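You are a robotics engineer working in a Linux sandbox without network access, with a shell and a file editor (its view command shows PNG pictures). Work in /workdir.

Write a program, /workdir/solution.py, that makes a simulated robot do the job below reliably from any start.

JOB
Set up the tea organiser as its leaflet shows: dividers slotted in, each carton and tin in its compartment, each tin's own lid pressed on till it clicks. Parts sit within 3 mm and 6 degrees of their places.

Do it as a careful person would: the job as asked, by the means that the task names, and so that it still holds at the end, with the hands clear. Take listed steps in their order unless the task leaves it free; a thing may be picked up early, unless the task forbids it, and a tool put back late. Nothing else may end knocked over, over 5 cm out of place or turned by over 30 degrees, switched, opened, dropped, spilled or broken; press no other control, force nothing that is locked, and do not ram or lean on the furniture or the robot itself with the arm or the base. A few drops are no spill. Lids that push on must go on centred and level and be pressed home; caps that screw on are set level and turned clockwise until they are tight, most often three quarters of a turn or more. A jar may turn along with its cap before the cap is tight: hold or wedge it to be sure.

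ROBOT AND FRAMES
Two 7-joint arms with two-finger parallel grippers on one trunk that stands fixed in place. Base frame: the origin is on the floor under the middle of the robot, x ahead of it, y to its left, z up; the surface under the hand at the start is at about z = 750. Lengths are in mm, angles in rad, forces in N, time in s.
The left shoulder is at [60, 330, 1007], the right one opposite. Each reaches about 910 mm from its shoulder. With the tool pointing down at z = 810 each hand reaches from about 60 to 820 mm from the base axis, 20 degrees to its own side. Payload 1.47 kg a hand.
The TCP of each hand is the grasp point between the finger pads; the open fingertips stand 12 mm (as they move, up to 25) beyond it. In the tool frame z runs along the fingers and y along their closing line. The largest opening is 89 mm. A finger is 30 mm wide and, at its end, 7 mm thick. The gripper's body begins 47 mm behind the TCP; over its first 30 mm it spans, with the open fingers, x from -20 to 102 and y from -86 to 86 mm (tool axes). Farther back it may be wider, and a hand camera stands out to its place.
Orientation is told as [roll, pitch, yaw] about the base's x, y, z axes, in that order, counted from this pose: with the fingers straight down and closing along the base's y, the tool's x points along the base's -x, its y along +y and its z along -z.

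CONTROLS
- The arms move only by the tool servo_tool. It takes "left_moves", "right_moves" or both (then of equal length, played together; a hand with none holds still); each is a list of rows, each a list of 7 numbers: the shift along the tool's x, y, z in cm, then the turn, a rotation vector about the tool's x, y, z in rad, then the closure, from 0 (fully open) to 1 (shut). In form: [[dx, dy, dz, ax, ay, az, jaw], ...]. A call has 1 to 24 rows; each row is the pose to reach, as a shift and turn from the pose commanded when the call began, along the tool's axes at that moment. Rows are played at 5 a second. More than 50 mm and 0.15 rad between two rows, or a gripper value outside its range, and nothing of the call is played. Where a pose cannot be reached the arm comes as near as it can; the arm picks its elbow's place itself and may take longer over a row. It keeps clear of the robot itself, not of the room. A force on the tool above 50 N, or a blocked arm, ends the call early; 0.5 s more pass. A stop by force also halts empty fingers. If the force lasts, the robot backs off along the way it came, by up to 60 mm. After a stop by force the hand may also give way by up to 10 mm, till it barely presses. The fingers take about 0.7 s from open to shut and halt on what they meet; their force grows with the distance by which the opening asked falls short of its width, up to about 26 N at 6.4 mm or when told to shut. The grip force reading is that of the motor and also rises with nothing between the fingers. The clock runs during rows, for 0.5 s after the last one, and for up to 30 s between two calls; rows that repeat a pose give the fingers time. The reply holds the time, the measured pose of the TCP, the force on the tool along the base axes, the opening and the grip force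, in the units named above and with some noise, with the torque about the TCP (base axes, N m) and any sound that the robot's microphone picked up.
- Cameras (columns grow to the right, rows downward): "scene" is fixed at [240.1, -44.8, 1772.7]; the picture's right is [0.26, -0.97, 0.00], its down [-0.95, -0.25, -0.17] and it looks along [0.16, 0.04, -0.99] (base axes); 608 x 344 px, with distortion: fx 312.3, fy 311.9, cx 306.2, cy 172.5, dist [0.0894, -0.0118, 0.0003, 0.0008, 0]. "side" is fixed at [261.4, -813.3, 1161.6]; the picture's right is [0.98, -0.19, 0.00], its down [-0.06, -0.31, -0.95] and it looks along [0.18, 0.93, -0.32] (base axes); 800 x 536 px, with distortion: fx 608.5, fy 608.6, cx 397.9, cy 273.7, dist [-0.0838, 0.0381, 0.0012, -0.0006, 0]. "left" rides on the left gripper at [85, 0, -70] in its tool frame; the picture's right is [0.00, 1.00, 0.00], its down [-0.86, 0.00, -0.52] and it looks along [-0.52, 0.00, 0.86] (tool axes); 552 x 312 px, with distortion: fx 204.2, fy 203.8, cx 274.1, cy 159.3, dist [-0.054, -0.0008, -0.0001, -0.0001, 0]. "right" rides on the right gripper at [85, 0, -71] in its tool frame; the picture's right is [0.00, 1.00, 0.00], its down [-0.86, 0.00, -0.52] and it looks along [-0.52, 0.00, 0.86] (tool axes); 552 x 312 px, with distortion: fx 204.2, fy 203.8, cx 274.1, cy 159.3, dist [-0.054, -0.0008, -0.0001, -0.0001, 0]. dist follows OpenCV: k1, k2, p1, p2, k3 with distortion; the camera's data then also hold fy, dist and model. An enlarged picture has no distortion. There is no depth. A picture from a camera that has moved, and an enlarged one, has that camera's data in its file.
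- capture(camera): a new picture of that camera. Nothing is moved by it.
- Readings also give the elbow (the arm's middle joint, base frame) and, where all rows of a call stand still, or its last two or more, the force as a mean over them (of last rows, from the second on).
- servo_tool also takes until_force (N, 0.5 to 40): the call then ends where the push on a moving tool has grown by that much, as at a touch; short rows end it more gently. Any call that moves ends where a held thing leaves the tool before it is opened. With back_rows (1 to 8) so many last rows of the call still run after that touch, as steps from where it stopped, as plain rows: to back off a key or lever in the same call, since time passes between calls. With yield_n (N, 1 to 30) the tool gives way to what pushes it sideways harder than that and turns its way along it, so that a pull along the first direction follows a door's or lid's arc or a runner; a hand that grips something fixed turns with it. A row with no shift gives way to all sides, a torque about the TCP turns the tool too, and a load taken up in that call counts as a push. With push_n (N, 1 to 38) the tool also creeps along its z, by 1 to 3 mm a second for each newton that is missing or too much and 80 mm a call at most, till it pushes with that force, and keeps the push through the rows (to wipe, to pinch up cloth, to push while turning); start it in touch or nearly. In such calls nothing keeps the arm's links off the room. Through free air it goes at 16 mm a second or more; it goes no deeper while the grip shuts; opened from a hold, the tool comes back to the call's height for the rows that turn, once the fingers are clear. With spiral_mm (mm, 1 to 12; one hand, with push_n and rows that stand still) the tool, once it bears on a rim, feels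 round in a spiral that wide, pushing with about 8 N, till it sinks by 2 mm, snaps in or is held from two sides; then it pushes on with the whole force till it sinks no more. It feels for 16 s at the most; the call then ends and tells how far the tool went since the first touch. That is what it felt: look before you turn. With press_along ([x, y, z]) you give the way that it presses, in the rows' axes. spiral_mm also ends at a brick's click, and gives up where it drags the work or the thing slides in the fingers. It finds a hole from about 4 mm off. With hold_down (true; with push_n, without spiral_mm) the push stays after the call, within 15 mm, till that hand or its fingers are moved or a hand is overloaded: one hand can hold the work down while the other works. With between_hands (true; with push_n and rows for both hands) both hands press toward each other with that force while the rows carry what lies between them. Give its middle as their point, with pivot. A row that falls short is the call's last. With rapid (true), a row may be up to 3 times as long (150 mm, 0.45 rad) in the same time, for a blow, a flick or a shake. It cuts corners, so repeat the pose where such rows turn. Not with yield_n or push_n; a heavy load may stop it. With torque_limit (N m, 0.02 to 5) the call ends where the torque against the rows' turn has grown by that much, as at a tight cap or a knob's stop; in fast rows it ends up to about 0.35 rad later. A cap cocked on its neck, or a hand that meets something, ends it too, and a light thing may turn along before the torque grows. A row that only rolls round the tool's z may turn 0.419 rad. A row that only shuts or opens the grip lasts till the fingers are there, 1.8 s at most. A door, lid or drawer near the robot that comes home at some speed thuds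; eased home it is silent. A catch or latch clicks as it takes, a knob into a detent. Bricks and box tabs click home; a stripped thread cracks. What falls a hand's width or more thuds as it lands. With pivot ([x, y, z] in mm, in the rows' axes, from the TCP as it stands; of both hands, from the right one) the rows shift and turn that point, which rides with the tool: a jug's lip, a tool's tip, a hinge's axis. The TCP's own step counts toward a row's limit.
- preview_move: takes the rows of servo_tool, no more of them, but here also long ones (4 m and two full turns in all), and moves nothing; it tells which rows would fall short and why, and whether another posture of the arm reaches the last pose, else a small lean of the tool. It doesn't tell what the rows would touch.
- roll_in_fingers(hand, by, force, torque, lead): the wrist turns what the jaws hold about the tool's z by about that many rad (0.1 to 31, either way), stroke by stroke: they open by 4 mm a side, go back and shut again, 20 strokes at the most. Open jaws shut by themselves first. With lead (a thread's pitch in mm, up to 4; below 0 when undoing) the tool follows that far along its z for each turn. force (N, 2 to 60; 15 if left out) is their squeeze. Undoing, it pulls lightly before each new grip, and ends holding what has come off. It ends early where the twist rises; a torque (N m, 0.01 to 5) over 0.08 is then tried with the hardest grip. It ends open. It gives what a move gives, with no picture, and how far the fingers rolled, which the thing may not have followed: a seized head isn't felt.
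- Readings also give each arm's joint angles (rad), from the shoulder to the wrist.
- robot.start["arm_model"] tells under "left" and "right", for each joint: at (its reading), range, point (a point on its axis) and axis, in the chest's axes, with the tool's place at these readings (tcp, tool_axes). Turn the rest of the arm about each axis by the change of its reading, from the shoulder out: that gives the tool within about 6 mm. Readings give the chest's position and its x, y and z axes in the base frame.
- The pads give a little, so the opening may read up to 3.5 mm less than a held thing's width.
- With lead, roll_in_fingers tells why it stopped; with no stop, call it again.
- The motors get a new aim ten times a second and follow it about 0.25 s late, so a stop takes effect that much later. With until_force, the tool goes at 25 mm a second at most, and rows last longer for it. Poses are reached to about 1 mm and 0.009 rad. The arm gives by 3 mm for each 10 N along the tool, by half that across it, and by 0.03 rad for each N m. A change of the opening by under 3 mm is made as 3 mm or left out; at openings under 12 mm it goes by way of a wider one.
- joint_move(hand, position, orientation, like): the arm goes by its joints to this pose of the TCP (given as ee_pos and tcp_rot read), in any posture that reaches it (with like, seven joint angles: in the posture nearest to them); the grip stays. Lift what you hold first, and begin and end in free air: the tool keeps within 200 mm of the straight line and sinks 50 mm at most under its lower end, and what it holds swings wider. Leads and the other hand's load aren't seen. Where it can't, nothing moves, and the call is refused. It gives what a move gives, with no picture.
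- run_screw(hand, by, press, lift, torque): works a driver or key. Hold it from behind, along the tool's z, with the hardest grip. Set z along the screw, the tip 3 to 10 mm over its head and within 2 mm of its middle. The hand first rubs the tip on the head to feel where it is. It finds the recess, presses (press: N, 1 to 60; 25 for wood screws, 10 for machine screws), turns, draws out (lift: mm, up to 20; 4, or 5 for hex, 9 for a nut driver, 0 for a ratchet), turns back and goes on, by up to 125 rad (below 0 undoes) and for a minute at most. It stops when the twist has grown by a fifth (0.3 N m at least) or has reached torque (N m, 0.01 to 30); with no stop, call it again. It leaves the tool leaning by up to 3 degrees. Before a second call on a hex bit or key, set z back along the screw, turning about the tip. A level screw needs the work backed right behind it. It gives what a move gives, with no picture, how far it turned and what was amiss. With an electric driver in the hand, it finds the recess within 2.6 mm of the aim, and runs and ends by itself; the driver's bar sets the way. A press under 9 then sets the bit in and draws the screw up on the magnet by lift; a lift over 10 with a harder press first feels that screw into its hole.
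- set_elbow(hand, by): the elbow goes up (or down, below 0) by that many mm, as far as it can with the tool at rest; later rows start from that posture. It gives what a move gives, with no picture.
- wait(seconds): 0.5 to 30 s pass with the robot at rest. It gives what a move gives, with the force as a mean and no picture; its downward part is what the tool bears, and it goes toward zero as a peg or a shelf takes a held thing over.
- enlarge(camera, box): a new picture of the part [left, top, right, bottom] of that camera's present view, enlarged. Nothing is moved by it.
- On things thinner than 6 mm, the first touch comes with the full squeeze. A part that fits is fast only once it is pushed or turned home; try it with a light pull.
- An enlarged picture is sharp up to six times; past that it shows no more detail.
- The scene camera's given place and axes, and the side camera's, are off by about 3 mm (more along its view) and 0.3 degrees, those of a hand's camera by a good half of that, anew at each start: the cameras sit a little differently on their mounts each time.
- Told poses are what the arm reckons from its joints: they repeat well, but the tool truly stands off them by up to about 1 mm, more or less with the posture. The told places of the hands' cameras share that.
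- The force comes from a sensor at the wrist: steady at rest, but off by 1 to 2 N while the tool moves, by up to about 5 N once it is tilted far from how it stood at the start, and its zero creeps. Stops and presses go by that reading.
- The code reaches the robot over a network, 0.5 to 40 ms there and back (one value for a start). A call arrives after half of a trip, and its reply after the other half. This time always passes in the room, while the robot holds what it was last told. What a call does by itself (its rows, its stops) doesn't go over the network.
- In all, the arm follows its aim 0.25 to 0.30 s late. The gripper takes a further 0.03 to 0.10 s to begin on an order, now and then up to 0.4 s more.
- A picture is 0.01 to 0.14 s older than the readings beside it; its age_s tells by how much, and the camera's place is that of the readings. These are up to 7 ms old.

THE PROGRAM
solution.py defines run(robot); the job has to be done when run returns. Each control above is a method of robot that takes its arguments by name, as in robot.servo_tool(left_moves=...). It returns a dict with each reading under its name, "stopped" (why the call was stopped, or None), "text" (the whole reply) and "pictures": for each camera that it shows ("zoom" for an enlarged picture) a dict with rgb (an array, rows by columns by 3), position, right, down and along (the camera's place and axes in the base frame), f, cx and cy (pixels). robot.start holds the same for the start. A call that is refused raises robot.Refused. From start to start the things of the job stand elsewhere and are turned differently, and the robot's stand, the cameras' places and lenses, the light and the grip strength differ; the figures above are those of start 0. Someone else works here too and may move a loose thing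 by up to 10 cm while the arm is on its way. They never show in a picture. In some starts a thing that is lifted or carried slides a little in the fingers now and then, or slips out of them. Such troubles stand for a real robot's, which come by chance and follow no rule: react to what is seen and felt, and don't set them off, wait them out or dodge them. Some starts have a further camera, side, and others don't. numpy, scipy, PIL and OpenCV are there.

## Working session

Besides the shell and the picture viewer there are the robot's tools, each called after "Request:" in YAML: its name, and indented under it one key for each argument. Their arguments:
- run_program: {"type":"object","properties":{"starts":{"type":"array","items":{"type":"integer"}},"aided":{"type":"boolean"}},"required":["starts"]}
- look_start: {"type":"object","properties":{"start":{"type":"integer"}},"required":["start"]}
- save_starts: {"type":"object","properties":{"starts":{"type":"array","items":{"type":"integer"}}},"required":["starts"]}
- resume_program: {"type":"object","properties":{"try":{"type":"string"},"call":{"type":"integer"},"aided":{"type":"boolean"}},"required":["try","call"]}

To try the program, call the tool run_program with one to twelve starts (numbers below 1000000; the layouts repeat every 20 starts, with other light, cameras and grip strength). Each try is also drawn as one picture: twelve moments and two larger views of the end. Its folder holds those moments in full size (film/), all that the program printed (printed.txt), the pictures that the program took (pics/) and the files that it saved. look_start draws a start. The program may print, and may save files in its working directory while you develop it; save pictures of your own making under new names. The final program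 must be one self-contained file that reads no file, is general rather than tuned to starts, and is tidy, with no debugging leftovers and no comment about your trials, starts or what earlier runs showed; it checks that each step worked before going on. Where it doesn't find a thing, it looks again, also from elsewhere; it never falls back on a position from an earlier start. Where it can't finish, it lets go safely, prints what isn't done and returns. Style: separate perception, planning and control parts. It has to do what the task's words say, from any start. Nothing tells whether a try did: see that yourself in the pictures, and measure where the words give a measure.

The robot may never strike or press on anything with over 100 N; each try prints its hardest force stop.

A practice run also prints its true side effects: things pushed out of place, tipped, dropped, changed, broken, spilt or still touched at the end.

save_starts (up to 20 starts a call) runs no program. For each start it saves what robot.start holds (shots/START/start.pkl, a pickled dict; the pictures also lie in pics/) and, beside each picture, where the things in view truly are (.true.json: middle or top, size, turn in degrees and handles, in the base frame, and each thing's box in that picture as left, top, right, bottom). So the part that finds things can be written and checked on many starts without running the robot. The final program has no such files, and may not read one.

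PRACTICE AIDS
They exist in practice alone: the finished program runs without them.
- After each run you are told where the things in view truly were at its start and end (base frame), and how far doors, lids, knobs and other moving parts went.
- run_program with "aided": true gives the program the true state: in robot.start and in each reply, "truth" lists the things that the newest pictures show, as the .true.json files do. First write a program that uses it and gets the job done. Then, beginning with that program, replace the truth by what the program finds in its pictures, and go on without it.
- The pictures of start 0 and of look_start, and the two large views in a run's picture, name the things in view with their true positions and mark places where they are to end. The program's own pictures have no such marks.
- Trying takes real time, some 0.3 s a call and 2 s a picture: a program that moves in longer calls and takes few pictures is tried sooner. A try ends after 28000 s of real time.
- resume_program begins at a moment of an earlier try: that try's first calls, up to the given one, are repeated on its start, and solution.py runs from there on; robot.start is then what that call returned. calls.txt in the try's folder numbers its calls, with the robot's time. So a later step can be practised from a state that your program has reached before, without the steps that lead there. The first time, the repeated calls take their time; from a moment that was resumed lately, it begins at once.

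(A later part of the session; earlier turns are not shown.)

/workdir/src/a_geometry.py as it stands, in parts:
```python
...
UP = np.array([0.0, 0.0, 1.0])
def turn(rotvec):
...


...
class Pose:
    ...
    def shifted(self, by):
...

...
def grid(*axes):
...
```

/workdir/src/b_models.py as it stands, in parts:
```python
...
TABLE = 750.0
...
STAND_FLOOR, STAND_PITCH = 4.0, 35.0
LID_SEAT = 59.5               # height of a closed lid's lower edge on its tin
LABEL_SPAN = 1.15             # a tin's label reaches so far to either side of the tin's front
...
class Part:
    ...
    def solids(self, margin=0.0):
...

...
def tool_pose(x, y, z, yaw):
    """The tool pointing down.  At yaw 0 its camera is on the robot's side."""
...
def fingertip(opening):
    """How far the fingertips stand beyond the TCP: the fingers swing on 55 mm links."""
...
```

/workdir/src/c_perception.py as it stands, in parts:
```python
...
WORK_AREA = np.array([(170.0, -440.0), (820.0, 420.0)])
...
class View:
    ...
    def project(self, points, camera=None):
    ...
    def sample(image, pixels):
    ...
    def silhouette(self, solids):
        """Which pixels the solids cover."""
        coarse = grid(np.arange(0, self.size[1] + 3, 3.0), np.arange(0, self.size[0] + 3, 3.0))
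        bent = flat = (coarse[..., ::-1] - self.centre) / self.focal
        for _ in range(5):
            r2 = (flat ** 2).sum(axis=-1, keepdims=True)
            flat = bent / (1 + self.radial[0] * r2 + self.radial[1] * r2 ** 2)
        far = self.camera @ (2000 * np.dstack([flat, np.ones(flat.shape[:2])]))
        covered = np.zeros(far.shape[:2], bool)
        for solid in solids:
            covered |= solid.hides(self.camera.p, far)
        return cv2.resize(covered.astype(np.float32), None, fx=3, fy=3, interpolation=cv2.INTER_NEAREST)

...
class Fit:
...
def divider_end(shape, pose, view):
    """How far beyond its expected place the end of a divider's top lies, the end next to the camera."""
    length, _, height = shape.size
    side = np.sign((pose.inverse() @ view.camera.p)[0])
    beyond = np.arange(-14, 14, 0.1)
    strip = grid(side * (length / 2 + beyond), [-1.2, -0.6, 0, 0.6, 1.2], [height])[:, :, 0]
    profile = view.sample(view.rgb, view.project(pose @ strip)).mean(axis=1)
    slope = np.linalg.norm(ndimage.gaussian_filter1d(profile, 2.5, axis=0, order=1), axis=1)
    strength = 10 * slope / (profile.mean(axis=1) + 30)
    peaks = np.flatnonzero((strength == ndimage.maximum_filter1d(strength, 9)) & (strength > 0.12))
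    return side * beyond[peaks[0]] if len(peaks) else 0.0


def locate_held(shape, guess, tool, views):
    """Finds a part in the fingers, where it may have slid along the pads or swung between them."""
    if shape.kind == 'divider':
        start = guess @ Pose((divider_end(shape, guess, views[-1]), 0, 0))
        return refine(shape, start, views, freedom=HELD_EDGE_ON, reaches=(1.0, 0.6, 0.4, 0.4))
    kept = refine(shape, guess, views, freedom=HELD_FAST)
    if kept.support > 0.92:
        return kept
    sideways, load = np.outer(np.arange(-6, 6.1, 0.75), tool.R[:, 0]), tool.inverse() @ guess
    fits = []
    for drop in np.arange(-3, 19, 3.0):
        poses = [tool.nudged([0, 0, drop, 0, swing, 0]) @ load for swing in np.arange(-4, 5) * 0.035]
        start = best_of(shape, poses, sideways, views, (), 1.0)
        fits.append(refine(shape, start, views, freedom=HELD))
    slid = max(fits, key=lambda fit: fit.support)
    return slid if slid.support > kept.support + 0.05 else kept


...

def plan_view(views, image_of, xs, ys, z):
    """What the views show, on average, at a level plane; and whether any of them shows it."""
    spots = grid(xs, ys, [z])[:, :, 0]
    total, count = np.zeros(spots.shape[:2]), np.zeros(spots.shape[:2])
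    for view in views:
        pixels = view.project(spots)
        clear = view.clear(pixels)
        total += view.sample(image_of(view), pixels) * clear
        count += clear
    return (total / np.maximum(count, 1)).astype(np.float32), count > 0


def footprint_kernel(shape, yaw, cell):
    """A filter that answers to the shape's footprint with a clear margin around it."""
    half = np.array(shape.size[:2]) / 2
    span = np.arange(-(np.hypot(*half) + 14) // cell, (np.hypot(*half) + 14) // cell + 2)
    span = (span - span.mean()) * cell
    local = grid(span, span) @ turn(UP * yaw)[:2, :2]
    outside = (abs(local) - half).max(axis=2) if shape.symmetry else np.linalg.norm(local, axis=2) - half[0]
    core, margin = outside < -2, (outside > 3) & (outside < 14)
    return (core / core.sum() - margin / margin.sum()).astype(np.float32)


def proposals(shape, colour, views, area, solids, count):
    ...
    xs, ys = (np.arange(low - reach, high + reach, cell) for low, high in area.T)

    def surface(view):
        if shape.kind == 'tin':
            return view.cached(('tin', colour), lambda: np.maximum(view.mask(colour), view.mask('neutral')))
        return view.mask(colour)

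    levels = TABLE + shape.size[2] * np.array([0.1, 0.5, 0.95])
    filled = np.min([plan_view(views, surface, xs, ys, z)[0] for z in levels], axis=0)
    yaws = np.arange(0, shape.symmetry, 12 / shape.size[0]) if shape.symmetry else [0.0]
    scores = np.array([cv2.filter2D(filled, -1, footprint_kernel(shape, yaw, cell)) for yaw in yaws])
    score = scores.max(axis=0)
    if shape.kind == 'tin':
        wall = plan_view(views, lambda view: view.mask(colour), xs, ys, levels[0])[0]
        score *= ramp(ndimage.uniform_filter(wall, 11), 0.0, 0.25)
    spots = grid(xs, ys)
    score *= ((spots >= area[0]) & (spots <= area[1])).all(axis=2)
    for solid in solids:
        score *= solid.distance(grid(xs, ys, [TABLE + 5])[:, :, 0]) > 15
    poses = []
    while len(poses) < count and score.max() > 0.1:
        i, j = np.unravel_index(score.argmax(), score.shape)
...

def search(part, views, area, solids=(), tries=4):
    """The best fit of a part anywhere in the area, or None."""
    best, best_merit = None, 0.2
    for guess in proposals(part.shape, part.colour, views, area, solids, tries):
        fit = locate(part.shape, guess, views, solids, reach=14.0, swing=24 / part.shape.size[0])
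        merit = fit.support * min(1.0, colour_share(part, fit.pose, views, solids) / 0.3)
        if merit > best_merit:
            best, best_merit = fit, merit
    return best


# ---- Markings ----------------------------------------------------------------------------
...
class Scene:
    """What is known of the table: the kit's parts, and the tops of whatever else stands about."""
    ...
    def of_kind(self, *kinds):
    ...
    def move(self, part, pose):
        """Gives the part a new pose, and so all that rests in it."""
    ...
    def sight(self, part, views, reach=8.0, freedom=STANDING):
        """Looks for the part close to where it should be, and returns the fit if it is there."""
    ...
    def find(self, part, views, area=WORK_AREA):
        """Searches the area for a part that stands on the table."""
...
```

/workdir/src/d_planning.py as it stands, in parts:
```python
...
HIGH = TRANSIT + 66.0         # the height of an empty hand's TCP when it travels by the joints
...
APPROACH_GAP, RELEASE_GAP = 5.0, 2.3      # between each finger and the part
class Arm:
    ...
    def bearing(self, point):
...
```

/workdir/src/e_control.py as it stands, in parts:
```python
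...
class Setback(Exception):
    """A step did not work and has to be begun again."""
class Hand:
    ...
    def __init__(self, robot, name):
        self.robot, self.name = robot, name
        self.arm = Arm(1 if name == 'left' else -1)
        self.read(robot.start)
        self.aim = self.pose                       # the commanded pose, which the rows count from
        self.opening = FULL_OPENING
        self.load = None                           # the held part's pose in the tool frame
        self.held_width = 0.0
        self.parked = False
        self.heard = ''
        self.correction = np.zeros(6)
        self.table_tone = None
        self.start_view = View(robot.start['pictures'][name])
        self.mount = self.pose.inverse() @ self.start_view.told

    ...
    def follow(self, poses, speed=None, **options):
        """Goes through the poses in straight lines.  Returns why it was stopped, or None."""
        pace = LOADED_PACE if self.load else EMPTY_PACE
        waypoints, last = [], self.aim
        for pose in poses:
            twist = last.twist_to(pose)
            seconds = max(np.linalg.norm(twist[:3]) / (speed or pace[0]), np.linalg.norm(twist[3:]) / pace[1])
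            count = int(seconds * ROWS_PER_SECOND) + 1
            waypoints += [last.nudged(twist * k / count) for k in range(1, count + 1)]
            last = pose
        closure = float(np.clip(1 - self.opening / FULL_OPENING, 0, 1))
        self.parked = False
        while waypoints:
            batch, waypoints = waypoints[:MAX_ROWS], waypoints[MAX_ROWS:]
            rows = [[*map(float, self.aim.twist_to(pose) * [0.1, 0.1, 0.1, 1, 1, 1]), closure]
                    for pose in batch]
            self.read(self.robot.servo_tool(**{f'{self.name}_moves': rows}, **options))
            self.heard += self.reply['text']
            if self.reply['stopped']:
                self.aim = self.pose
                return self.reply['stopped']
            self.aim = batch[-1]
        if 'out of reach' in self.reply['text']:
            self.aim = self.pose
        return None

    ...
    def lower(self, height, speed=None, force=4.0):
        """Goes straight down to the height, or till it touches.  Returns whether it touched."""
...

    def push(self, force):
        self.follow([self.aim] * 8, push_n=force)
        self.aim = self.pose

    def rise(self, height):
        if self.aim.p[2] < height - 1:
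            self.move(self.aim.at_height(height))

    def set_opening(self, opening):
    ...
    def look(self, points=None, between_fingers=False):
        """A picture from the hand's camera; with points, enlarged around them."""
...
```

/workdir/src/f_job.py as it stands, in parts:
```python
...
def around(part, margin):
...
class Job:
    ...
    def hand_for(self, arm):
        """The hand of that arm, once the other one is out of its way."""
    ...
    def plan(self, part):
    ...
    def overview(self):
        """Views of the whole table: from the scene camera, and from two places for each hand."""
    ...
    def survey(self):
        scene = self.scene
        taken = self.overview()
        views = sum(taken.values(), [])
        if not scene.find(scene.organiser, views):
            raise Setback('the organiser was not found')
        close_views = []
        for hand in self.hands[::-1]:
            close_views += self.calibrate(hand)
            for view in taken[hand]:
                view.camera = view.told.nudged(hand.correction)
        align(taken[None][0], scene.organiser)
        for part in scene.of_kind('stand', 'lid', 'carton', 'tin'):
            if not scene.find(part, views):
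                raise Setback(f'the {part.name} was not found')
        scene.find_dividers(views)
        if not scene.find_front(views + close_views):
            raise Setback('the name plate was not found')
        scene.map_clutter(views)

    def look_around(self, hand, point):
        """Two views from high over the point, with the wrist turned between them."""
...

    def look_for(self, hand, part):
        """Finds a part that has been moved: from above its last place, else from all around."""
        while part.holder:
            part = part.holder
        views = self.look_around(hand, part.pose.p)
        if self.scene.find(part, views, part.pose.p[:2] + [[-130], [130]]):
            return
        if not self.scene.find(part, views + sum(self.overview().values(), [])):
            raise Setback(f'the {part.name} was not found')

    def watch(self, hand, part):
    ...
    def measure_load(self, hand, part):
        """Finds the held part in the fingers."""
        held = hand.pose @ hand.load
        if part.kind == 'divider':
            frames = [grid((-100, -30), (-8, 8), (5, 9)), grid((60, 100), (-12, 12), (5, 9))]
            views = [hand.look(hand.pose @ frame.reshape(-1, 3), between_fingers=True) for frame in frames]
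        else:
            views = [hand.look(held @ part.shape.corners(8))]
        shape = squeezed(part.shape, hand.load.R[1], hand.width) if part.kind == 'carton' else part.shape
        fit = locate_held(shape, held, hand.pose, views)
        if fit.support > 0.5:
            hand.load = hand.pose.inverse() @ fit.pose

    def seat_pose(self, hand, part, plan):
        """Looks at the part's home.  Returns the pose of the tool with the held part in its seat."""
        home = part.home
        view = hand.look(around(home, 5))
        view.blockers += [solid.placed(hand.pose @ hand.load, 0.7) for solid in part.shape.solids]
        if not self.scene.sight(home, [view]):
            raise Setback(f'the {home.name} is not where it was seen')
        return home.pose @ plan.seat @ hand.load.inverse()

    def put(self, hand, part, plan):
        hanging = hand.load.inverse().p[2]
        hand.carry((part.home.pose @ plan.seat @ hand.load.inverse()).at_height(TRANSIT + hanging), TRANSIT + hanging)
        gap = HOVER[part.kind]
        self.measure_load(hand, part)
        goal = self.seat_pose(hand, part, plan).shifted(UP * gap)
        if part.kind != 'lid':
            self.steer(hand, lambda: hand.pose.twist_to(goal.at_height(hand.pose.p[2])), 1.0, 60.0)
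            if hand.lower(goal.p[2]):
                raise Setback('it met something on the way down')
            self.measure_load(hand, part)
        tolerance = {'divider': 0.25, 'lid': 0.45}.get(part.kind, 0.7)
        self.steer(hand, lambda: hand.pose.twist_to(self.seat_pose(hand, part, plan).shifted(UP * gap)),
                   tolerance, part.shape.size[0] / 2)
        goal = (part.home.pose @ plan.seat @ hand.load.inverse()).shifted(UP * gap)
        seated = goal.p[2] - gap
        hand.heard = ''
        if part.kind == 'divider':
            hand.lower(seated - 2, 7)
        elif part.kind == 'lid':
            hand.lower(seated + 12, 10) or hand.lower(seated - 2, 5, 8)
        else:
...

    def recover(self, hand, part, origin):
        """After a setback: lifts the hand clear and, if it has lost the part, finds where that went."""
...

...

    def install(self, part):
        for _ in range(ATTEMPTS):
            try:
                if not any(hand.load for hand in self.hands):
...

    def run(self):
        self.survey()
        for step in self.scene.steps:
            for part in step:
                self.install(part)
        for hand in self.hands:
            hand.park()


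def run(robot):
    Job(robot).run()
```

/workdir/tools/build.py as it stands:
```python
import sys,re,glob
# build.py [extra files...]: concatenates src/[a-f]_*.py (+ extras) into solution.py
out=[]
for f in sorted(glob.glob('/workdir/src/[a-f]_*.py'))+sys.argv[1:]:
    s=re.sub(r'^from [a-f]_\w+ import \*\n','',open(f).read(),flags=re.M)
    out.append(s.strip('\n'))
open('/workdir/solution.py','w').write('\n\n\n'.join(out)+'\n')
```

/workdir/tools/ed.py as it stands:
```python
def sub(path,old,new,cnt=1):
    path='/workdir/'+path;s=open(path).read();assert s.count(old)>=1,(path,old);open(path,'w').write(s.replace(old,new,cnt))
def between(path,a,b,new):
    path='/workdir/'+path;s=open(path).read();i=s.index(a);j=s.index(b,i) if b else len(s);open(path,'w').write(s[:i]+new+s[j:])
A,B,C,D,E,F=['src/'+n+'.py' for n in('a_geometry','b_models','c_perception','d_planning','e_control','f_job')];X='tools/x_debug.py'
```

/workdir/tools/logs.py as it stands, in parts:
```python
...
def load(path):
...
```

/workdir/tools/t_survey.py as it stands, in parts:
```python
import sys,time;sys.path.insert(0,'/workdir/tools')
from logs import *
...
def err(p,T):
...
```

View /tmp/v/m.png

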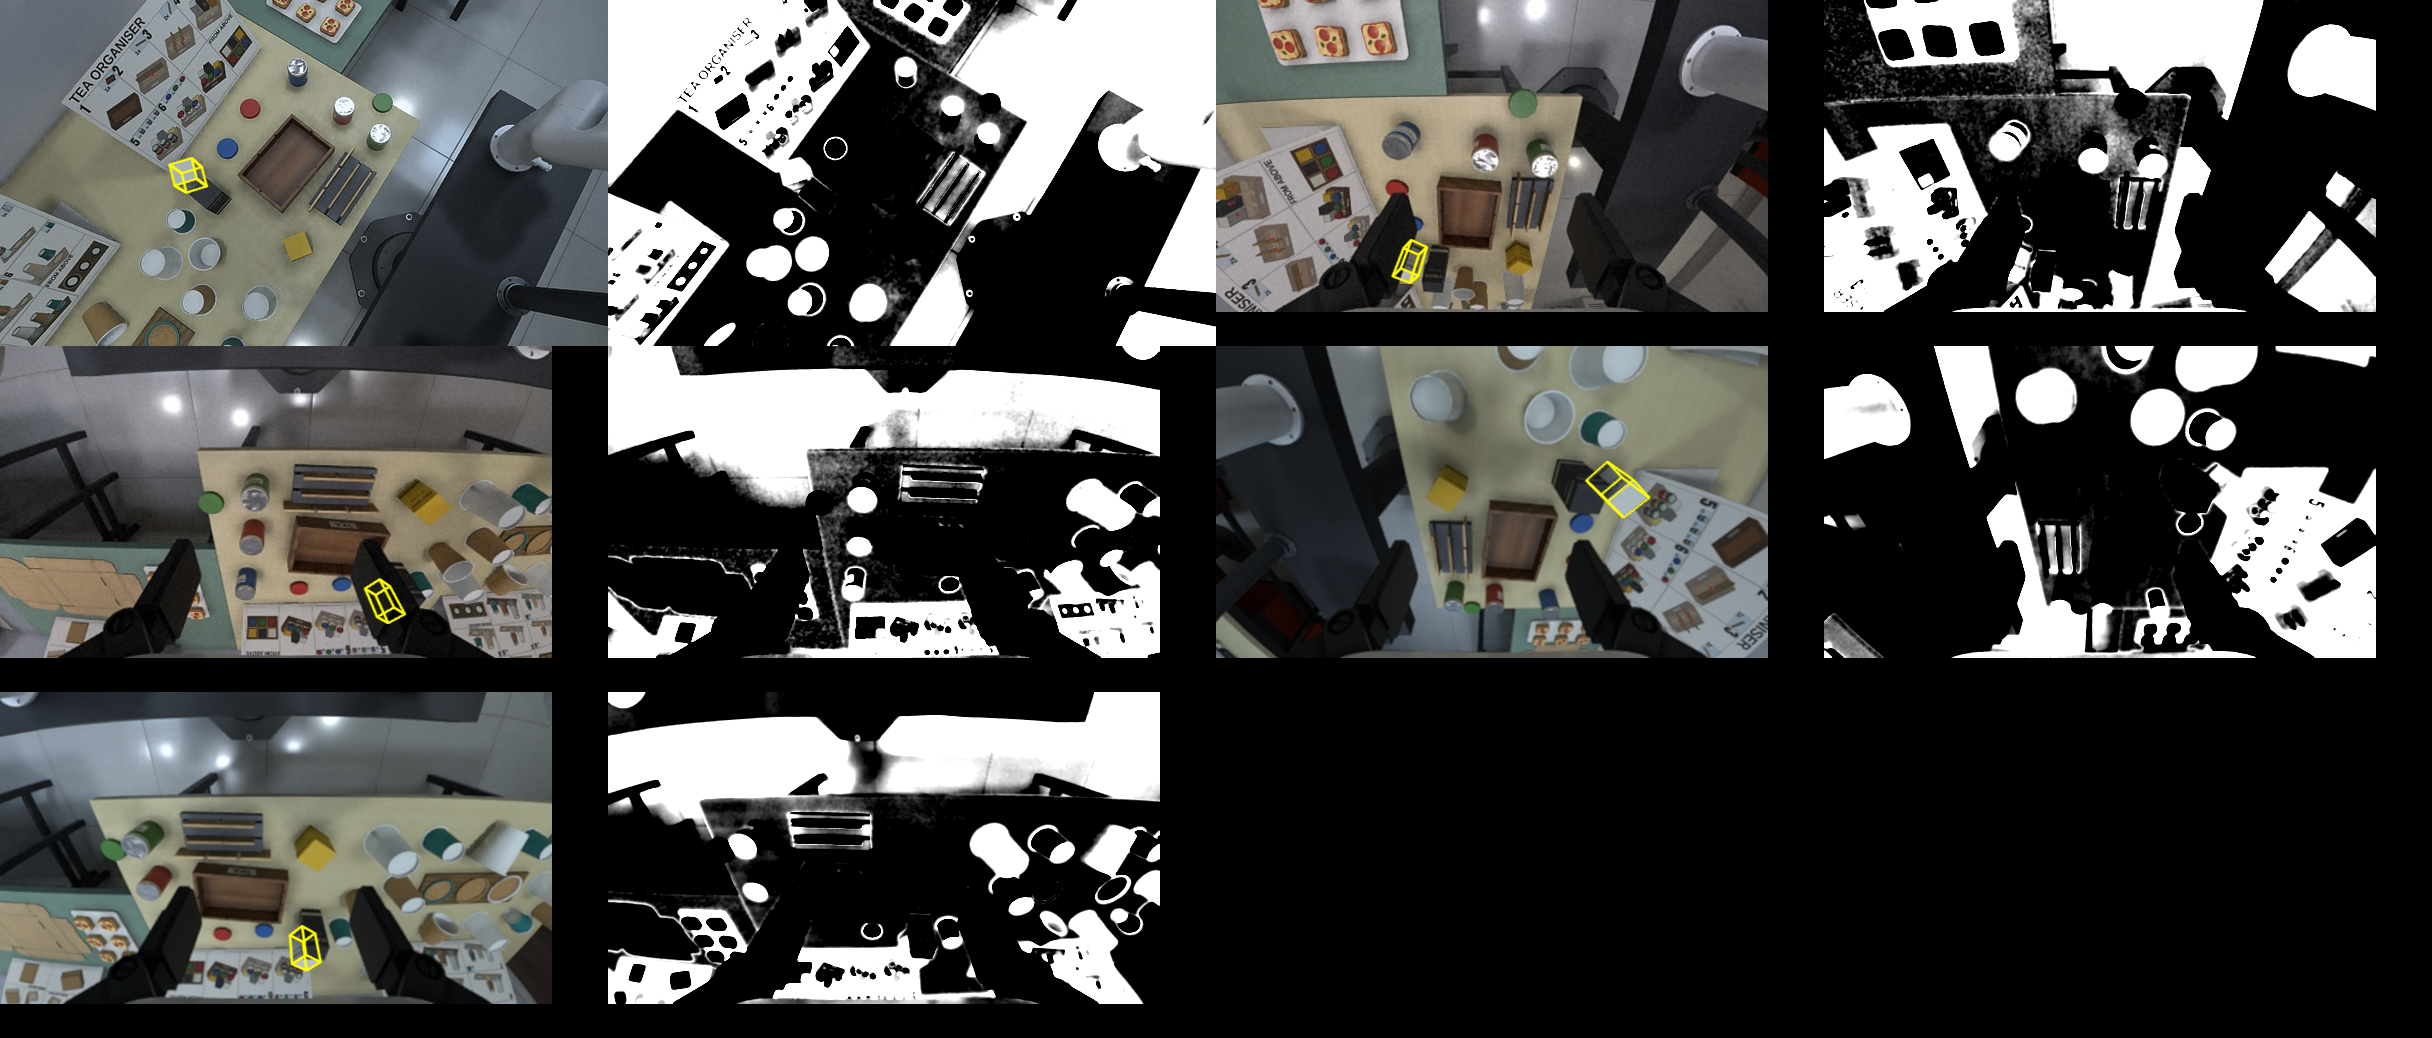

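```bash
cd /workdir/tools && python3 - <<'E'
from ed import *
between(C,"    beyond = np.arange(-14, 14, 0.1)","def locate_held",'''    beyond = np.arange(-15, 15, 0.1)
    strip = grid(side * (length / 2 + beyond), np.linspace(-1.5, 1.5, 13), [height])[:, :, 0]
    profile = np.log(view.sample(view.rgb, view.project(pose @ strip)).mean(axis=1) + 30)
    change = np.linalg.norm(ndimage.gaussian_filter1d(profile, 5, axis=0, order=1), axis=1)
    peaks = np.flatnonzero((change == ndimage.maximum_filter1d(change, 9))
                           & (change > max(0.01, 0.33 * change.max())))
    return side * beyond[peaks[0]] if len(peaks) else 0.0


''')
between(C,"def plan_view","def footprint_kernel",'''def plan_view(views, image_of, xs, ys, z, covers):
    """What the views show, on average, at a level plane.  Each view's cover is left out."""
    spots = grid(xs, ys, [z])[:, :, 0]
    total, count = np.zeros(spots.shape[:2]), np.zeros(spots.shape[:2])
    for view, cover in zip(views, covers):
        pixels = view.project(spots)
        clear = view.clear(pixels) & (view.sample(cover, pixels) < 0.5)
        total += view.sample(image_of(view), pixels) * clear
        count += clear
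    return (total / np.maximum(count, 1)).astype(np.float32)


''')
sub(C,'''    filled = np.min([plan_view(views, surface, xs, ys, z)[0] for z in levels], axis=0)''','''    covers = [view.silhouette(solids) * (1 - surface(view)) for view in views]
    filled = np.min([plan_view(views, surface, xs, ys, z, covers) for z in levels], axis=0)''')
sub(C,"xs, ys, levels[0])[0]","xs, ys, levels[0], covers)")
sub(C,'''        return cv2.resize(covered.astype(np.float32), None, fx=3, fy=3, interpolation=cv2.INTER_NEAREST)''','''        covered = cv2.resize(covered.astype(np.float32), None, fx=3, fy=3, interpolation=cv2.INTER_NEAREST)
        return covered[1:self.size[1] + 1, 1:self.size[0] + 1]''')
sub(C,"solids=(), tries=4):","solids=(), tries=8):")
sub(C,'''            best, best_merit = fit, merit
''','''            best, best_merit = fit, merit
        if best_merit > 0.75:
            break
''')
sub(B,"LID_SEAT = 59.5               # height of a closed lid's lower edge on its tin","LID_SEAT = 59.0               # height of a lid's lower edge on its tin")
between(E,"    def push(self, force):","    def rise",'''    def sink(self, height, speed, force):
        """Goes down to the height, past light touches that give way.  Returns whether it got there."""
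        while self.pose.p[2] > height + 4.0:
            before = self.pose.p[2]
            self.lower(height, speed, force)
            if self.pose.p[2] > before - 0.7:
                return False
        return True

    def push(self, force):
        """Presses down with the force and lets up again.  Under load the arm springs away from its
        shoulder, which would drag the work along, so it aims toward the shoulder by as much."""
        outward = turn(UP * self.arm.bearing(self.aim.p))[:, 0]
        self.follow([self.aim.shifted(-30 * (UP + 0.3 * outward))], 12, until_force=force)

''')
sub(E,'''        self.heard = ''
''','')
sub(E,'''            self.heard += self.reply['text']
''','')
between(F,"        hand.heard = ''","    def recover",'''        if part.kind == 'divider':
            home = hand.sink(seated - 2, 7, 4.0)
        else:
            hand.lower(seated + 10, 10 if part.kind == 'lid' else None)
            hand.lower(seated - 8, 6, 3.0)
            home = hand.pose.p[2] < seated + 4
        if not home:
            raise Setback('it does not go in')
        part.pose, part.holder = part.home.pose @ plan.seat, part.home
        hand.set_opening(max(part.shape.size[1] + 2 * RELEASE_GAP, 14))
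        hand.load = None
        if part.kind == 'lid':
            self.press(hand, part)
        hand.rise(HIGH)
        self.scene.sight(part, [hand.look(around(part, 8))])

    def press(self, hand, lid):
        """Presses on the lid's middle with shut fingers, harder and harder till it clicks."""
        top = lid.pose.p[2] + lid.shape.size[2] + fingertip(0)
        hand.rise(top + 12)
        hand.set_opening(0)
        hand.move(tool_pose(*lid.pose.p[:2], top + 12, hand.aim.yaw))
        hand.lower(top - 8, 10, 3.0)
        for force in (26, 33, 40):
            hand.push(force)
            if 'snap' in hand.reply['text']:
                return
        raise Setback('it does not click')

''')
sub(F,'''        for part in scene.of_kind('stand', 'lid', 'carton', 'tin'):
            if not scene.find(part, views):
                raise Setback(f'the {part.name} was not found')
''','''        for part in sorted(scene.of_kind('stand', 'lid', 'tin', 'carton'), key=lambda part: part.colour == 'white'):
            self.hunt(part, views)
''')
sub(F,'''    def look_for(self, hand, part):''','''    def hunt(self, part, views):
        """Searches the views for a part, and adds views from all over the table till it shows."""
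        lookouts = [(hand, np.array([x, y * hand.arm.side, TABLE]))
                    for x, y in ((640, 150), (380, 260)) for hand in self.hands]
        while not self.scene.find(part, views):
            if not lookouts:
                raise Setback(f'the {part.name} was not found')
            hand, point = lookouts.pop(0)
            views += self.look_around(self.hand_for(hand.arm), point)

    def look_for(self, hand, part):''')
sub(F,'''        if not self.scene.find(part, views + sum(self.overview().values(), [])):
            raise Setback(f'the {part.name} was not found')
''','''        self.hunt(part, views + sum(self.overview().values(), []))
''')
sub(F,'''    def install(self, part):
''','''    def install(self, part):
        origin = part.holder, part.pose
''')
sub(F,'''                self.install(part)
''','''                try:
                    self.install(part)
                except RuntimeError as error:
                    print(error)
                    if part.kind == 'divider':
                        return
''')
sub(F,'''        for step in self.scene.steps:
            for part in step:
''','''        for step in self.scene.steps:
            for part in step:
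                if part.kind == 'lid' and part.home.holder is not self.scene.organiser:
                    continue
''')
E
cd .. && cat > /tmp/t3.py <<'E'
import sys,glob,time;sys.path.insert(0,'/workdir/tools')
from logs import *
from t_survey import err
for d in sorted(glob.glob('/workdir/runs/018*')):
    V,T=load(d+'/log.pkl')
    vs=[v for v in V if v.table_tone is not None and v.call<14]
    S=Scene();S.find(S.organiser,vs);t0=time.time();out=[]
    for p in sorted(S.of_kind('stand', 'lid', 'tin', 'carton'), key=lambda part: part.colour == 'white'):
        f=search(p,vs,WORK_AREA,S.solids(p));S.find(p,vs);e=err(p,T)
        out.append('%.2f/%s'%(f.support if f else 0,None if e is None else abs(e[:2]).max()))
    print(d[-6:],*out,'%.1f'%((time.time()-t0)/2))
E
python3 /tmp/t3.py
```

```text
start2 0.86/None 0.90/0.6 0.91/0.8 0.87/0.5 0.77/0.5 0.80/1.1 0.75/1.8 0.88/0.6 0.83/1.4 0.82/1.3 9.7
start3 0.81/None 0.88/0.4 0.78/0.4 0.75/0.3 0.72/1.4 0.73/1.3 0.73/1.7 0.75/1.1 0.82/0.4 0.79/0.2 10.3
start4 0.89/None 0.86/1.3 0.88/0.6 0.88/0.7 0.82/0.8 0.80/1.7 0.84/1.2 0.87/0.7 0.94/1.2 0.95/0.6 11.0
start5 0.83/None 0.87/1.9 0.90/1.4 0.85/0.7 0.77/0.7 0.79/0.7 0.78/1.4 0.94/0.7 0.84/1.0 0.88/0.4 8.5
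start6 0.85/None 0.81/1.6 0.87/1.3 0.81/1.2 0.71/1.3 0.76/1.7 0.79/2.3 0.85/1.4 0.88/1.5 0.88/1.1 8.8
start7 0.81/None 0.85/0.6 0.86/0.8 0.82/1.3 0.75/1.4 0.74/2.1 0.79/0.6 0.93/0.3 0.84/1.6 0.82/0.9 8.8
```

```bash
cd /workdir && python3 tools/build.py tools/x_debug.py && python3 -c "import solution"
```

```text
(no output)
```

Request:
run_program:
  starts: [8,9,10,11,12,13,14,15,16,17,18,19]
  aided: true

```text
start 8: the simulator could not run this start; take another

start 9: the program ran to its end; ended at 244 s after 171 calls; force stops 0; side effects: tea cross1 is still touched; picture: runs/022_start9/film.png
truly, at the start (base frame, mm): tea organiser middle [453.0, -50.0, 771.0], turned -90.0 degrees; long divider middle [326.0, -33.0, 772.0], turned -81.0 degrees; short divider middle [257.0, -44.0, 772.0], turned -81.0 degrees; short divider middle [292.0, -39.0, 772.0], turned -81.0 degrees; red tea tin middle [374.0, -227.0, 783.0], turned -176.0 degrees; green tea tin middle [283.0, -243.0, 783.0], turned 164.0 degrees; blue tea tin middle [466.0, -216.0, 783.0], turned -145.0 degrees; sugar carton middle [464.0, 158.0, 794.0], turned 28.0 degrees; stirrer carton middle [305.0, 120.0, 806.0], turned -156.0 degrees; sweetener carton middle [613.0, 136.0, 784.0], turned 135.0 degrees; red tin lid middle [580.0, -86.0, 755.0], turned -60.0 degrees; green tin lid middle [573.0, -302.0, 755.0], turned -84.0 degrees; blue tin lid middle [599.0, -186.0, 755.0], turned 16.0 degrees; medium paper cup middle [453.0, 265.0, 789.0], turned -70.0 degrees; small paper cup middle [560.0, 240.0, 780.0], turned 98.0 degrees; large paper cup middle [293.0, 290.0, 796.0], turned -43.0 degrees
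truly, at the end (base frame, mm): tea organiser middle [453.0, -50.0, 771.0], turned -90.0 degrees; long divider middle [454.0, -49.0, 774.0], turned -90.0 degrees; short divider middle [257.0, -44.0, 772.0], turned -81.0 degrees; short divider middle [405.0, -17.0, 903.0], turned 180.0 degrees; red tea tin middle [374.0, -227.0, 783.0], turned -176.0 degrees; green tea tin middle [283.0, -243.0, 783.0], turned 164.0 degrees; blue tea tin middle [466.0, -216.0, 783.0], turned -145.0 degrees; sugar carton middle [464.0, 158.0, 794.0], turned 28.0 degrees; stirrer carton middle [305.0, 120.0, 806.0], turned -156.0 degrees; sweetener carton middle [613.0, 136.0, 784.0], turned 135.0 degrees; red tin lid middle [580.0, -86.0, 755.0], turned -60.0 degrees; green tin lid middle [573.0, -302.0, 755.0], turned -84.0 degrees; blue tin lid middle [599.0, -186.0, 755.0], turned 16.0 degrees; divider stand middle [292.0, -39.0, 757.0], turned -81.0 degrees; small paper cup middle [288.0, 410.0, 780.0], turned -43.0 degrees; medium paper cup middle [413.0, 360.0, 789.0], turned -43.0 degrees
the left short divider is not done
82 t146 put right left short dividerNone SETBACK the right arm was stopped: stopped in row 9 (right hand): the held thing left the tool; the commanded
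109 t185 put right left short dividerNone SETBACK it does not go in
123 t198 put right left short dividerNone SETBACK it does not go in
138 t212 put right left short dividerNone SETBACK it does not go in
151 t224 put right left short dividerNone SETBACK it does not go in
170 t241 put right left short dividerNone SETBACK it does not go in
calls 171 setbacks 6 real 250

start 10: the program did not end by itself; ended at 306 s after 187 calls; force stops 0; side effects: tea stirrer is still touched; picture: runs/022_start10/film.png
truly, at the start (base frame, mm): tea organiser middle [503.0, 50.0, 771.0], turned -90.0 degrees; long divider middle [381.0, 78.0, 772.0], turned -99.0 degrees; short divider middle [312.0, 89.0, 772.0], turned -99.0 degrees; short divider middle [347.0, 83.0, 772.0], turned -99.0 degrees; red tea tin middle [406.0, -118.0, 783.0], turned 38.0 degrees; green tea tin middle [541.0, -114.0, 783.0], turned -104.0 degrees; blue tea tin middle [531.0, -202.0, 783.0], turned 140.0 degrees; sugar carton middle [645.0, 257.0, 794.0], turned 103.0 degrees; stirrer carton middle [545.0, 235.0, 806.0], turned -66.0 degrees; sweetener carton middle [329.0, 227.0, 784.0], turned -179.0 degrees; red tin lid middle [637.0, 140.0, 755.0], turned -92.0 degrees; green tin lid middle [668.0, -169.0, 755.0], turned -110.0 degrees; blue tin lid middle [630.0, 58.0, 755.0], turned 71.0 degrees; large paper cup middle [343.0, 390.0, 796.0], turned -43.0 degrees; medium paper cup middle [503.0, 365.0, 789.0], turned -70.0 degrees; medium paper cup middle [463.0, 460.0, 789.0], turned -43.0 degrees
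truly, at the end (base frame, mm): tea organiser middle [503.0, 50.0, 771.0], turned -90.0 degrees; long divider middle [503.0, 49.0, 774.0], turned -90.0 degrees; short divider middle [503.0, 17.0, 774.0], turned 180.0 degrees; short divider middle [504.0, 82.0, 774.0], turned 0.0 degrees; red tea tin middle [406.0, -118.0, 783.0], turned 38.0 degrees; green tea tin middle [541.0, -114.0, 783.0], turned -104.0 degrees; blue tea tin middle [531.0, -202.0, 783.0], turned 140.0 degrees; sugar carton middle [537.0, 115.0, 800.0], turned 90.0 degrees; stirrer carton middle [536.0, 48.0, 859.0], turned -91.0 degrees; sweetener carton middle [536.0, -17.0, 790.0], turned -180.0 degrees; red tin lid middle [637.0, 140.0, 755.0], turned -92.0 degrees; green tin lid middle [668.0, -169.0, 755.0], turned -110.0 degrees; blue tin lid middle [630.0, 58.0, 755.0], turned 71.0 degrees; divider stand middle [347.0, 83.0, 757.0], turned -98.0 degrees; tea organiser leaflet middle [798.0, 104.0, 883.0], turned -88.0 degrees; small paper cup middle [610.0, 340.0, 780.0], turned 98.0 degrees
truly, parts that move: pizza box right front ear turns from 90 (shut) to 0 (open) degrees: -0 at the start, -0 to -0 on the way, -0 at the end

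start 11: the program ran to its end; ended at 698 s after 348 calls; force stops 0; side effects: none; picture: runs/022_start11/film.png
truly, at the start (base frame, mm): tea organiser middle [565.0, 52.0, 771.0], turned -89.0 degrees; long divider middle [438.0, 60.0, 772.0], turned -92.0 degrees; short divider middle [368.0, 63.0, 772.0], turned -92.0 degrees; short divider middle [403.0, 61.0, 772.0], turned -92.0 degrees; red tea tin middle [461.0, -110.0, 783.0], turned -94.0 degrees; green tea tin middle [371.0, -134.0, 783.0], turned -111.0 degrees; blue tea tin middle [558.0, -128.0, 783.0], turned -139.0 degrees; sugar carton middle [471.0, 214.0, 794.0], turned -31.0 degrees; stirrer carton middle [578.0, 225.0, 806.0], turned -144.0 degrees; sweetener carton middle [374.0, 254.0, 784.0], turned 9.0 degrees; red tin lid middle [718.0, -1.0, 755.0], turned -59.0 degrees; green tin lid middle [682.0, -128.0, 755.0], turned -74.0 degrees; blue tin lid middle [709.0, 242.0, 755.0], turned 28.0 degrees; large paper cup middle [393.0, 390.0, 796.0], turned -43.0 degrees; divider stand middle [403.0, 61.0, 757.0], turned -92.0 degrees; medium paper cup middle [553.0, 365.0, 789.0], turned -70.0 degrees
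truly, at the end (base frame, mm): tea organiser middle [565.0, 52.0, 771.0], turned -89.0 degrees; long divider middle [566.0, 52.0, 774.0], turned -89.0 degrees; short divider middle [566.0, 19.0, 774.0], turned 1.0 degrees; short divider middle [565.0, 84.0, 774.0], turned 1.0 degrees; red tea tin middle [532.0, 115.0, 789.0], turned -91.0 degrees; green tea tin middle [532.0, 51.0, 789.0], turned -89.0 degrees; blue tea tin middle [533.0, -15.0, 789.0], turned -88.0 degrees; sugar carton middle [596.0, 117.0, 800.0], turned 1.0 degrees; stirrer carton middle [599.0, 51.0, 812.0], turned -179.0 degrees; sweetener carton middle [599.0, -14.0, 790.0], turned 2.0 degrees; red tin lid middle [532.0, 115.0, 819.0], turned -73.0 degrees; green tin lid middle [532.0, 51.0, 819.0], turned -50.0 degrees; blue tin lid middle [533.0, -15.0, 819.0], turned 22.0 degrees; large paper cup middle [393.0, 390.0, 796.0], turned -43.0 degrees; small paper cup middle [388.0, 510.0, 780.0], turned -43.0 degrees; medium paper cup middle [513.0, 460.0, 789.0], turned -43.0 degrees
truly, parts that move: pizza box right front ear turns from 90 (shut) to 0 (open) degrees: -0 at the start, -0 to -0 on the way, -0 at the end

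calls 348 setbacks 0 real 1438

start 12: the program ran to its end; ended at 191 s after 117 calls; force stops 0; side effects: none; picture: runs/022_start12/film.png
truly, at the start (base frame, mm): tea organiser middle [439.0, -66.0, 771.0], turned 91.0 degrees; long divider middle [317.0, -30.0, 772.0], turned -97.0 degrees; short divider middle [247.0, -22.0, 772.0], turned -97.0 degrees; short divider middle [282.0, -26.0, 772.0], turned -97.0 degrees; red tea tin middle [317.0, -297.0, 783.0], turned 66.0 degrees; green tea tin middle [314.0, -187.0, 783.0], turned -52.0 degrees; blue tea tin middle [430.0, -251.0, 783.0], turned -102.0 degrees; sugar carton middle [584.0, 101.0, 794.0], turned -119.0 degrees; stirrer carton middle [497.0, 141.0, 806.0], turned -74.0 degrees; sweetener carton middle [373.0, 151.0, 784.0], turned -135.0 degrees; red tin lid middle [585.0, -131.0, 755.0], turned -95.0 degrees; green tin lid middle [558.0, -223.0, 755.0], turned 63.0 degrees; blue tin lid middle [600.0, 15.0, 755.0], turned -11.0 degrees; large paper cup middle [293.0, 290.0, 796.0], turned -43.0 degrees; medium paper cup middle [453.0, 265.0, 789.0], turned -70.0 degrees; divider stand middle [282.0, -26.0, 757.0], turned -97.0 degrees
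truly, at the end (base frame, mm): tea organiser middle [439.0, -66.0, 771.0], turned 91.0 degrees; long divider middle [440.0, -65.0, 774.0], turned -89.0 degrees; short divider middle [299.0, -20.0, 783.0], turned -119.0 degrees; short divider middle [440.0, -98.0, 774.0], turned -179.0 degrees; red tea tin middle [317.0, -297.0, 783.0], turned 66.0 degrees; green tea tin middle [314.0, -187.0, 783.0], turned -52.0 degrees; blue tea tin middle [430.0, -251.0, 783.0], turned -102.0 degrees; sugar carton middle [584.0, 101.0, 794.0], turned -119.0 degrees; stirrer carton middle [497.0, 141.0, 806.0], turned -74.0 degrees; sweetener carton middle [373.0, 151.0, 784.0], turned -135.0 degrees; red tin lid middle [585.0, -131.0, 755.0], turned -95.0 degrees; green tin lid middle [558.0, -223.0, 755.0], turned 63.0 degrees; blue tin lid middle [600.0, 15.0, 755.0], turned -11.0 degrees; divider stand middle [282.0, -26.0, 757.0], turned -97.0 degrees; small paper cup middle [288.0, 410.0, 780.0], turned -43.0 degrees; medium paper cup middle [413.0, 360.0, 789.0], turned -43.0 degrees
the right short divider is lost
111 t185 put right right short dividerNone SETBACK the right arm was stopped: stopped in row 19 (right hand): the held thing left the tool; the comman
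calls 117 setbacks 1 real 191

start 13: the program ran to its end; ended at 720 s after 357 calls; force stops 0; side effects: none; picture: runs/022_start13/film.png
truly, at the start (base frame, mm): tea organiser middle [448.0, -8.0, 771.0], turned 94.0 degrees; long divider middle [329.0, 48.0, 772.0], turned -81.0 degrees; short divider middle [260.0, 37.0, 772.0], turned -81.0 degrees; short divider middle [295.0, 43.0, 772.0], turned -81.0 degrees; red tea tin middle [379.0, -184.0, 783.0], turned -84.0 degrees; green tea tin middle [254.0, -122.0, 783.0], turned -93.0 degrees; blue tea tin middle [471.0, -187.0, 783.0], turned -93.0 degrees; sugar carton middle [539.0, 190.0, 794.0], turned -107.0 degrees; stirrer carton middle [589.0, 103.0, 806.0], turned -64.0 degrees; sweetener carton middle [425.0, 170.0, 784.0], turned -20.0 degrees; red tin lid middle [588.0, -155.0, 755.0], turned -4.0 degrees; green tin lid middle [579.0, -248.0, 755.0], turned 110.0 degrees; blue tin lid middle [584.0, -14.0, 755.0], turned 66.0 degrees; pizza square middle [545.0, -356.0, 769.0], turned -86.0 degrees; medium paper cup middle [453.0, 315.0, 789.0], turned -70.0 degrees; small paper cup middle [560.0, 290.0, 780.0], turned 98.0 degrees
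truly, at the end (base frame, mm): tea organiser middle [448.0, -8.0, 771.0], turned 94.0 degrees; long divider middle [448.0, -8.0, 774.0], turned -86.0 degrees; short divider middle [446.0, 25.0, 774.0], turned 4.0 degrees; short divider middle [451.0, -40.0, 774.0], turned 4.0 degrees; red tea tin middle [485.0, -70.0, 789.0], turned 92.0 degrees; green tea tin middle [480.0, -5.0, 789.0], turned 94.0 degrees; blue tea tin middle [476.0, 59.0, 789.0], turned 94.0 degrees; sugar carton middle [421.0, -76.0, 800.0], turned -175.0 degrees; stirrer carton middle [416.0, -13.0, 812.0], turned -85.0 degrees; sweetener carton middle [412.0, 54.0, 790.0], turned 5.0 degrees; red tin lid middle [485.0, -70.0, 819.0], turned 8.0 degrees; green tin lid middle [480.0, -5.0, 819.0], turned 138.0 degrees; blue tin lid middle [476.0, 59.0, 819.0], turned 18.0 degrees; medium paper cup middle [413.0, 410.0, 789.0], turned -43.0 degrees; small paper cup middle [288.0, 460.0, 780.0], turned -43.0 degrees; large paper cup middle [293.0, 340.0, 796.0], turned -43.0 degrees

calls 357 setbacks 0 real 1435

start 14: the simulator could not run this start; take another

start 15: the program ran to its end; ended at 681 s after 350 calls; force stops 0; side effects: none; picture: runs/022_start15/film.png
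truly, at the start (base frame, mm): tea organiser middle [445.0, 10.0, 771.0], turned -94.0 degrees; long divider middle [312.0, 55.0, 772.0], turned -80.0 degrees; short divider middle [243.0, 43.0, 772.0], turned -80.0 degrees; short divider middle [277.0, 49.0, 772.0], turned -80.0 degrees; red tea tin middle [377.0, -198.0, 783.0], turned -31.0 degrees; green tea tin middle [286.0, -114.0, 783.0], turned 36.0 degrees; blue tea tin middle [494.0, -172.0, 783.0], turned -31.0 degrees; sugar carton middle [411.0, 199.0, 794.0], turned 74.0 degrees; stirrer carton middle [589.0, 165.0, 806.0], turned 35.0 degrees; sweetener carton middle [327.0, 216.0, 784.0], turned -75.0 degrees; red tin lid middle [579.0, -118.0, 755.0], turned -107.0 degrees; green tin lid middle [597.0, -201.0, 755.0], turned -103.0 degrees; blue tin lid middle [606.0, 70.0, 755.0], turned 2.0 degrees; medium paper cup middle [453.0, 315.0, 789.0], turned -70.0 degrees; small paper cup middle [560.0, 290.0, 780.0], turned 98.0 degrees; large paper cup middle [533.0, 390.0, 796.0], turned 98.0 degrees
truly, at the end (base frame, mm): tea organiser middle [445.0, 8.0, 771.0], turned -94.0 degrees; long divider middle [445.0, 7.0, 774.0], turned -94.0 degrees; short divider middle [443.0, -25.0, 774.0], turned -4.0 degrees; short divider middle [447.0, 40.0, 774.0], turned -4.0 degrees; red tea tin middle [416.0, 75.0, 789.0], turned -94.0 degrees; green tea tin middle [413.0, 10.0, 789.0], turned -91.0 degrees; blue tea tin middle [408.0, -55.0, 789.0], turned -94.0 degrees; sugar carton middle [481.0, 70.0, 800.0], turned 86.0 degrees; stirrer carton middle [477.0, 5.0, 812.0], turned -3.0 degrees; sweetener carton middle [473.0, -59.0, 790.0], turned -93.0 degrees; red tin lid middle [416.0, 75.0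, 819.0], turned -80.0 degrees; green tin lid middle [413.0, 10.0, 819.0], turned -69.0 degrees; blue tin lid middle [408.0, -55.0, 819.0], turned 21.0 degrees; medium paper cup middle [413.0, 410.0, 789.0], turned -43.0 degrees; small paper cup middle [288.0, 460.0, 780.0], turned -43.0 degrees; large paper cup middle [293.0, 340.0, 796.0], turned -43.0 degrees

calls 350 setbacks 0 real 1412

start 16: the simulator could not run this start; take another

start 17: the simulator could not run this start; take another

start 18: the program ran to its end; ended at 148 s after 64 calls; force stops 0; side effects: none; picture: runs/022_start18/film.png
truly, at the start (base frame, mm): tea organiser middle [482.0, -43.0, 771.0], turned -83.0 degrees; long divider middle [361.0, -24.0, 772.0], turned -89.0 degrees; short divider middle [291.0, -25.0, 772.0], turned -89.0 degrees; short divider middle [326.0, -25.0, 772.0], turned -89.0 degrees; red tea tin middle [308.0, -191.0, 783.0], turned 107.0 degrees; green tea tin middle [339.0, -272.0, 783.0], turned -8.0 degrees; blue tea tin middle [583.0, -225.0, 783.0], turned 35.0 degrees; sugar carton middle [451.0, 121.0, 794.0], turned -88.0 degrees; stirrer carton middle [555.0, 139.0, 806.0], turned -130.0 degrees; sweetener carton middle [313.0, 168.0, 784.0], turned 112.0 degrees; red tin lid middle [629.0, -137.0, 755.0], turned -107.0 degrees; green tin lid middle [462.0, -254.0, 755.0], turned -65.0 degrees; blue tin lid middle [623.0, -21.0, 755.0], turned -3.0 degrees; large paper cup middle [343.0, 290.0, 796.0], turned -43.0 degrees; medium paper cup middle [503.0, 265.0, 789.0], turned -70.0 degrees; small paper cup middle [610.0, 240.0, 780.0], turned 98.0 degrees
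truly, at the end (base frame, mm): tea organiser middle [482.0, -43.0, 771.0], turned -83.0 degrees; long divider middle [361.0, -24.0, 772.0], turned -89.0 degrees; short divider middle [291.0, -25.0, 772.0], turned -89.0 degrees; short divider middle [326.0, -25.0, 772.0], turned -89.0 degrees; red tea tin middle [308.0, -191.0, 783.0], turned 107.0 degrees; green tea tin middle [339.0, -272.0, 783.0], turned -8.0 degrees; blue tea tin middle [583.0, -225.0, 783.0], turned 35.0 degrees; sugar carton middle [451.0, 121.0, 794.0], turned -88.0 degrees; stirrer carton middle [555.0, 139.0, 806.0], turned -130.0 degrees; sweetener carton middle [313.0, 168.0, 784.0], turned 112.0 degrees; red tin lid middle [629.0, -137.0, 755.0], turned -107.0 degrees; green tin lid middle [462.0, -254.0, 755.0], turned -65.0 degrees; blue tin lid middle [623.0, -21.0, 755.0], turned -3.0 degrees; large paper cup middle [343.0, 290.0, 796.0], turned -43.0 degrees; medium paper cup middle [463.0, 360.0, 789.0], turned -43.0 degrees; medium paper cup middle [503.0, 265.0, 789.0], turned -70.0 degrees
 1465, in g
    try: r=f(*a,**k)
           ~^^^^^^^^
  File "solution.py", line 1232, in hunt
    raise Setback(f'the {part.name} was not found')
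<run_path>.Setback: the stirrer carton was not found

64 t0 hunt stirrer cartonNone SETBACK the stirrer carton was not found
64 t0 survey SETBACK the stirrer carton was not found
64 t0 run SETBACK the stirrer carton was not found
calls 64 setbacks 3 real 191

start 19: the simulator could not run this start; take another
```

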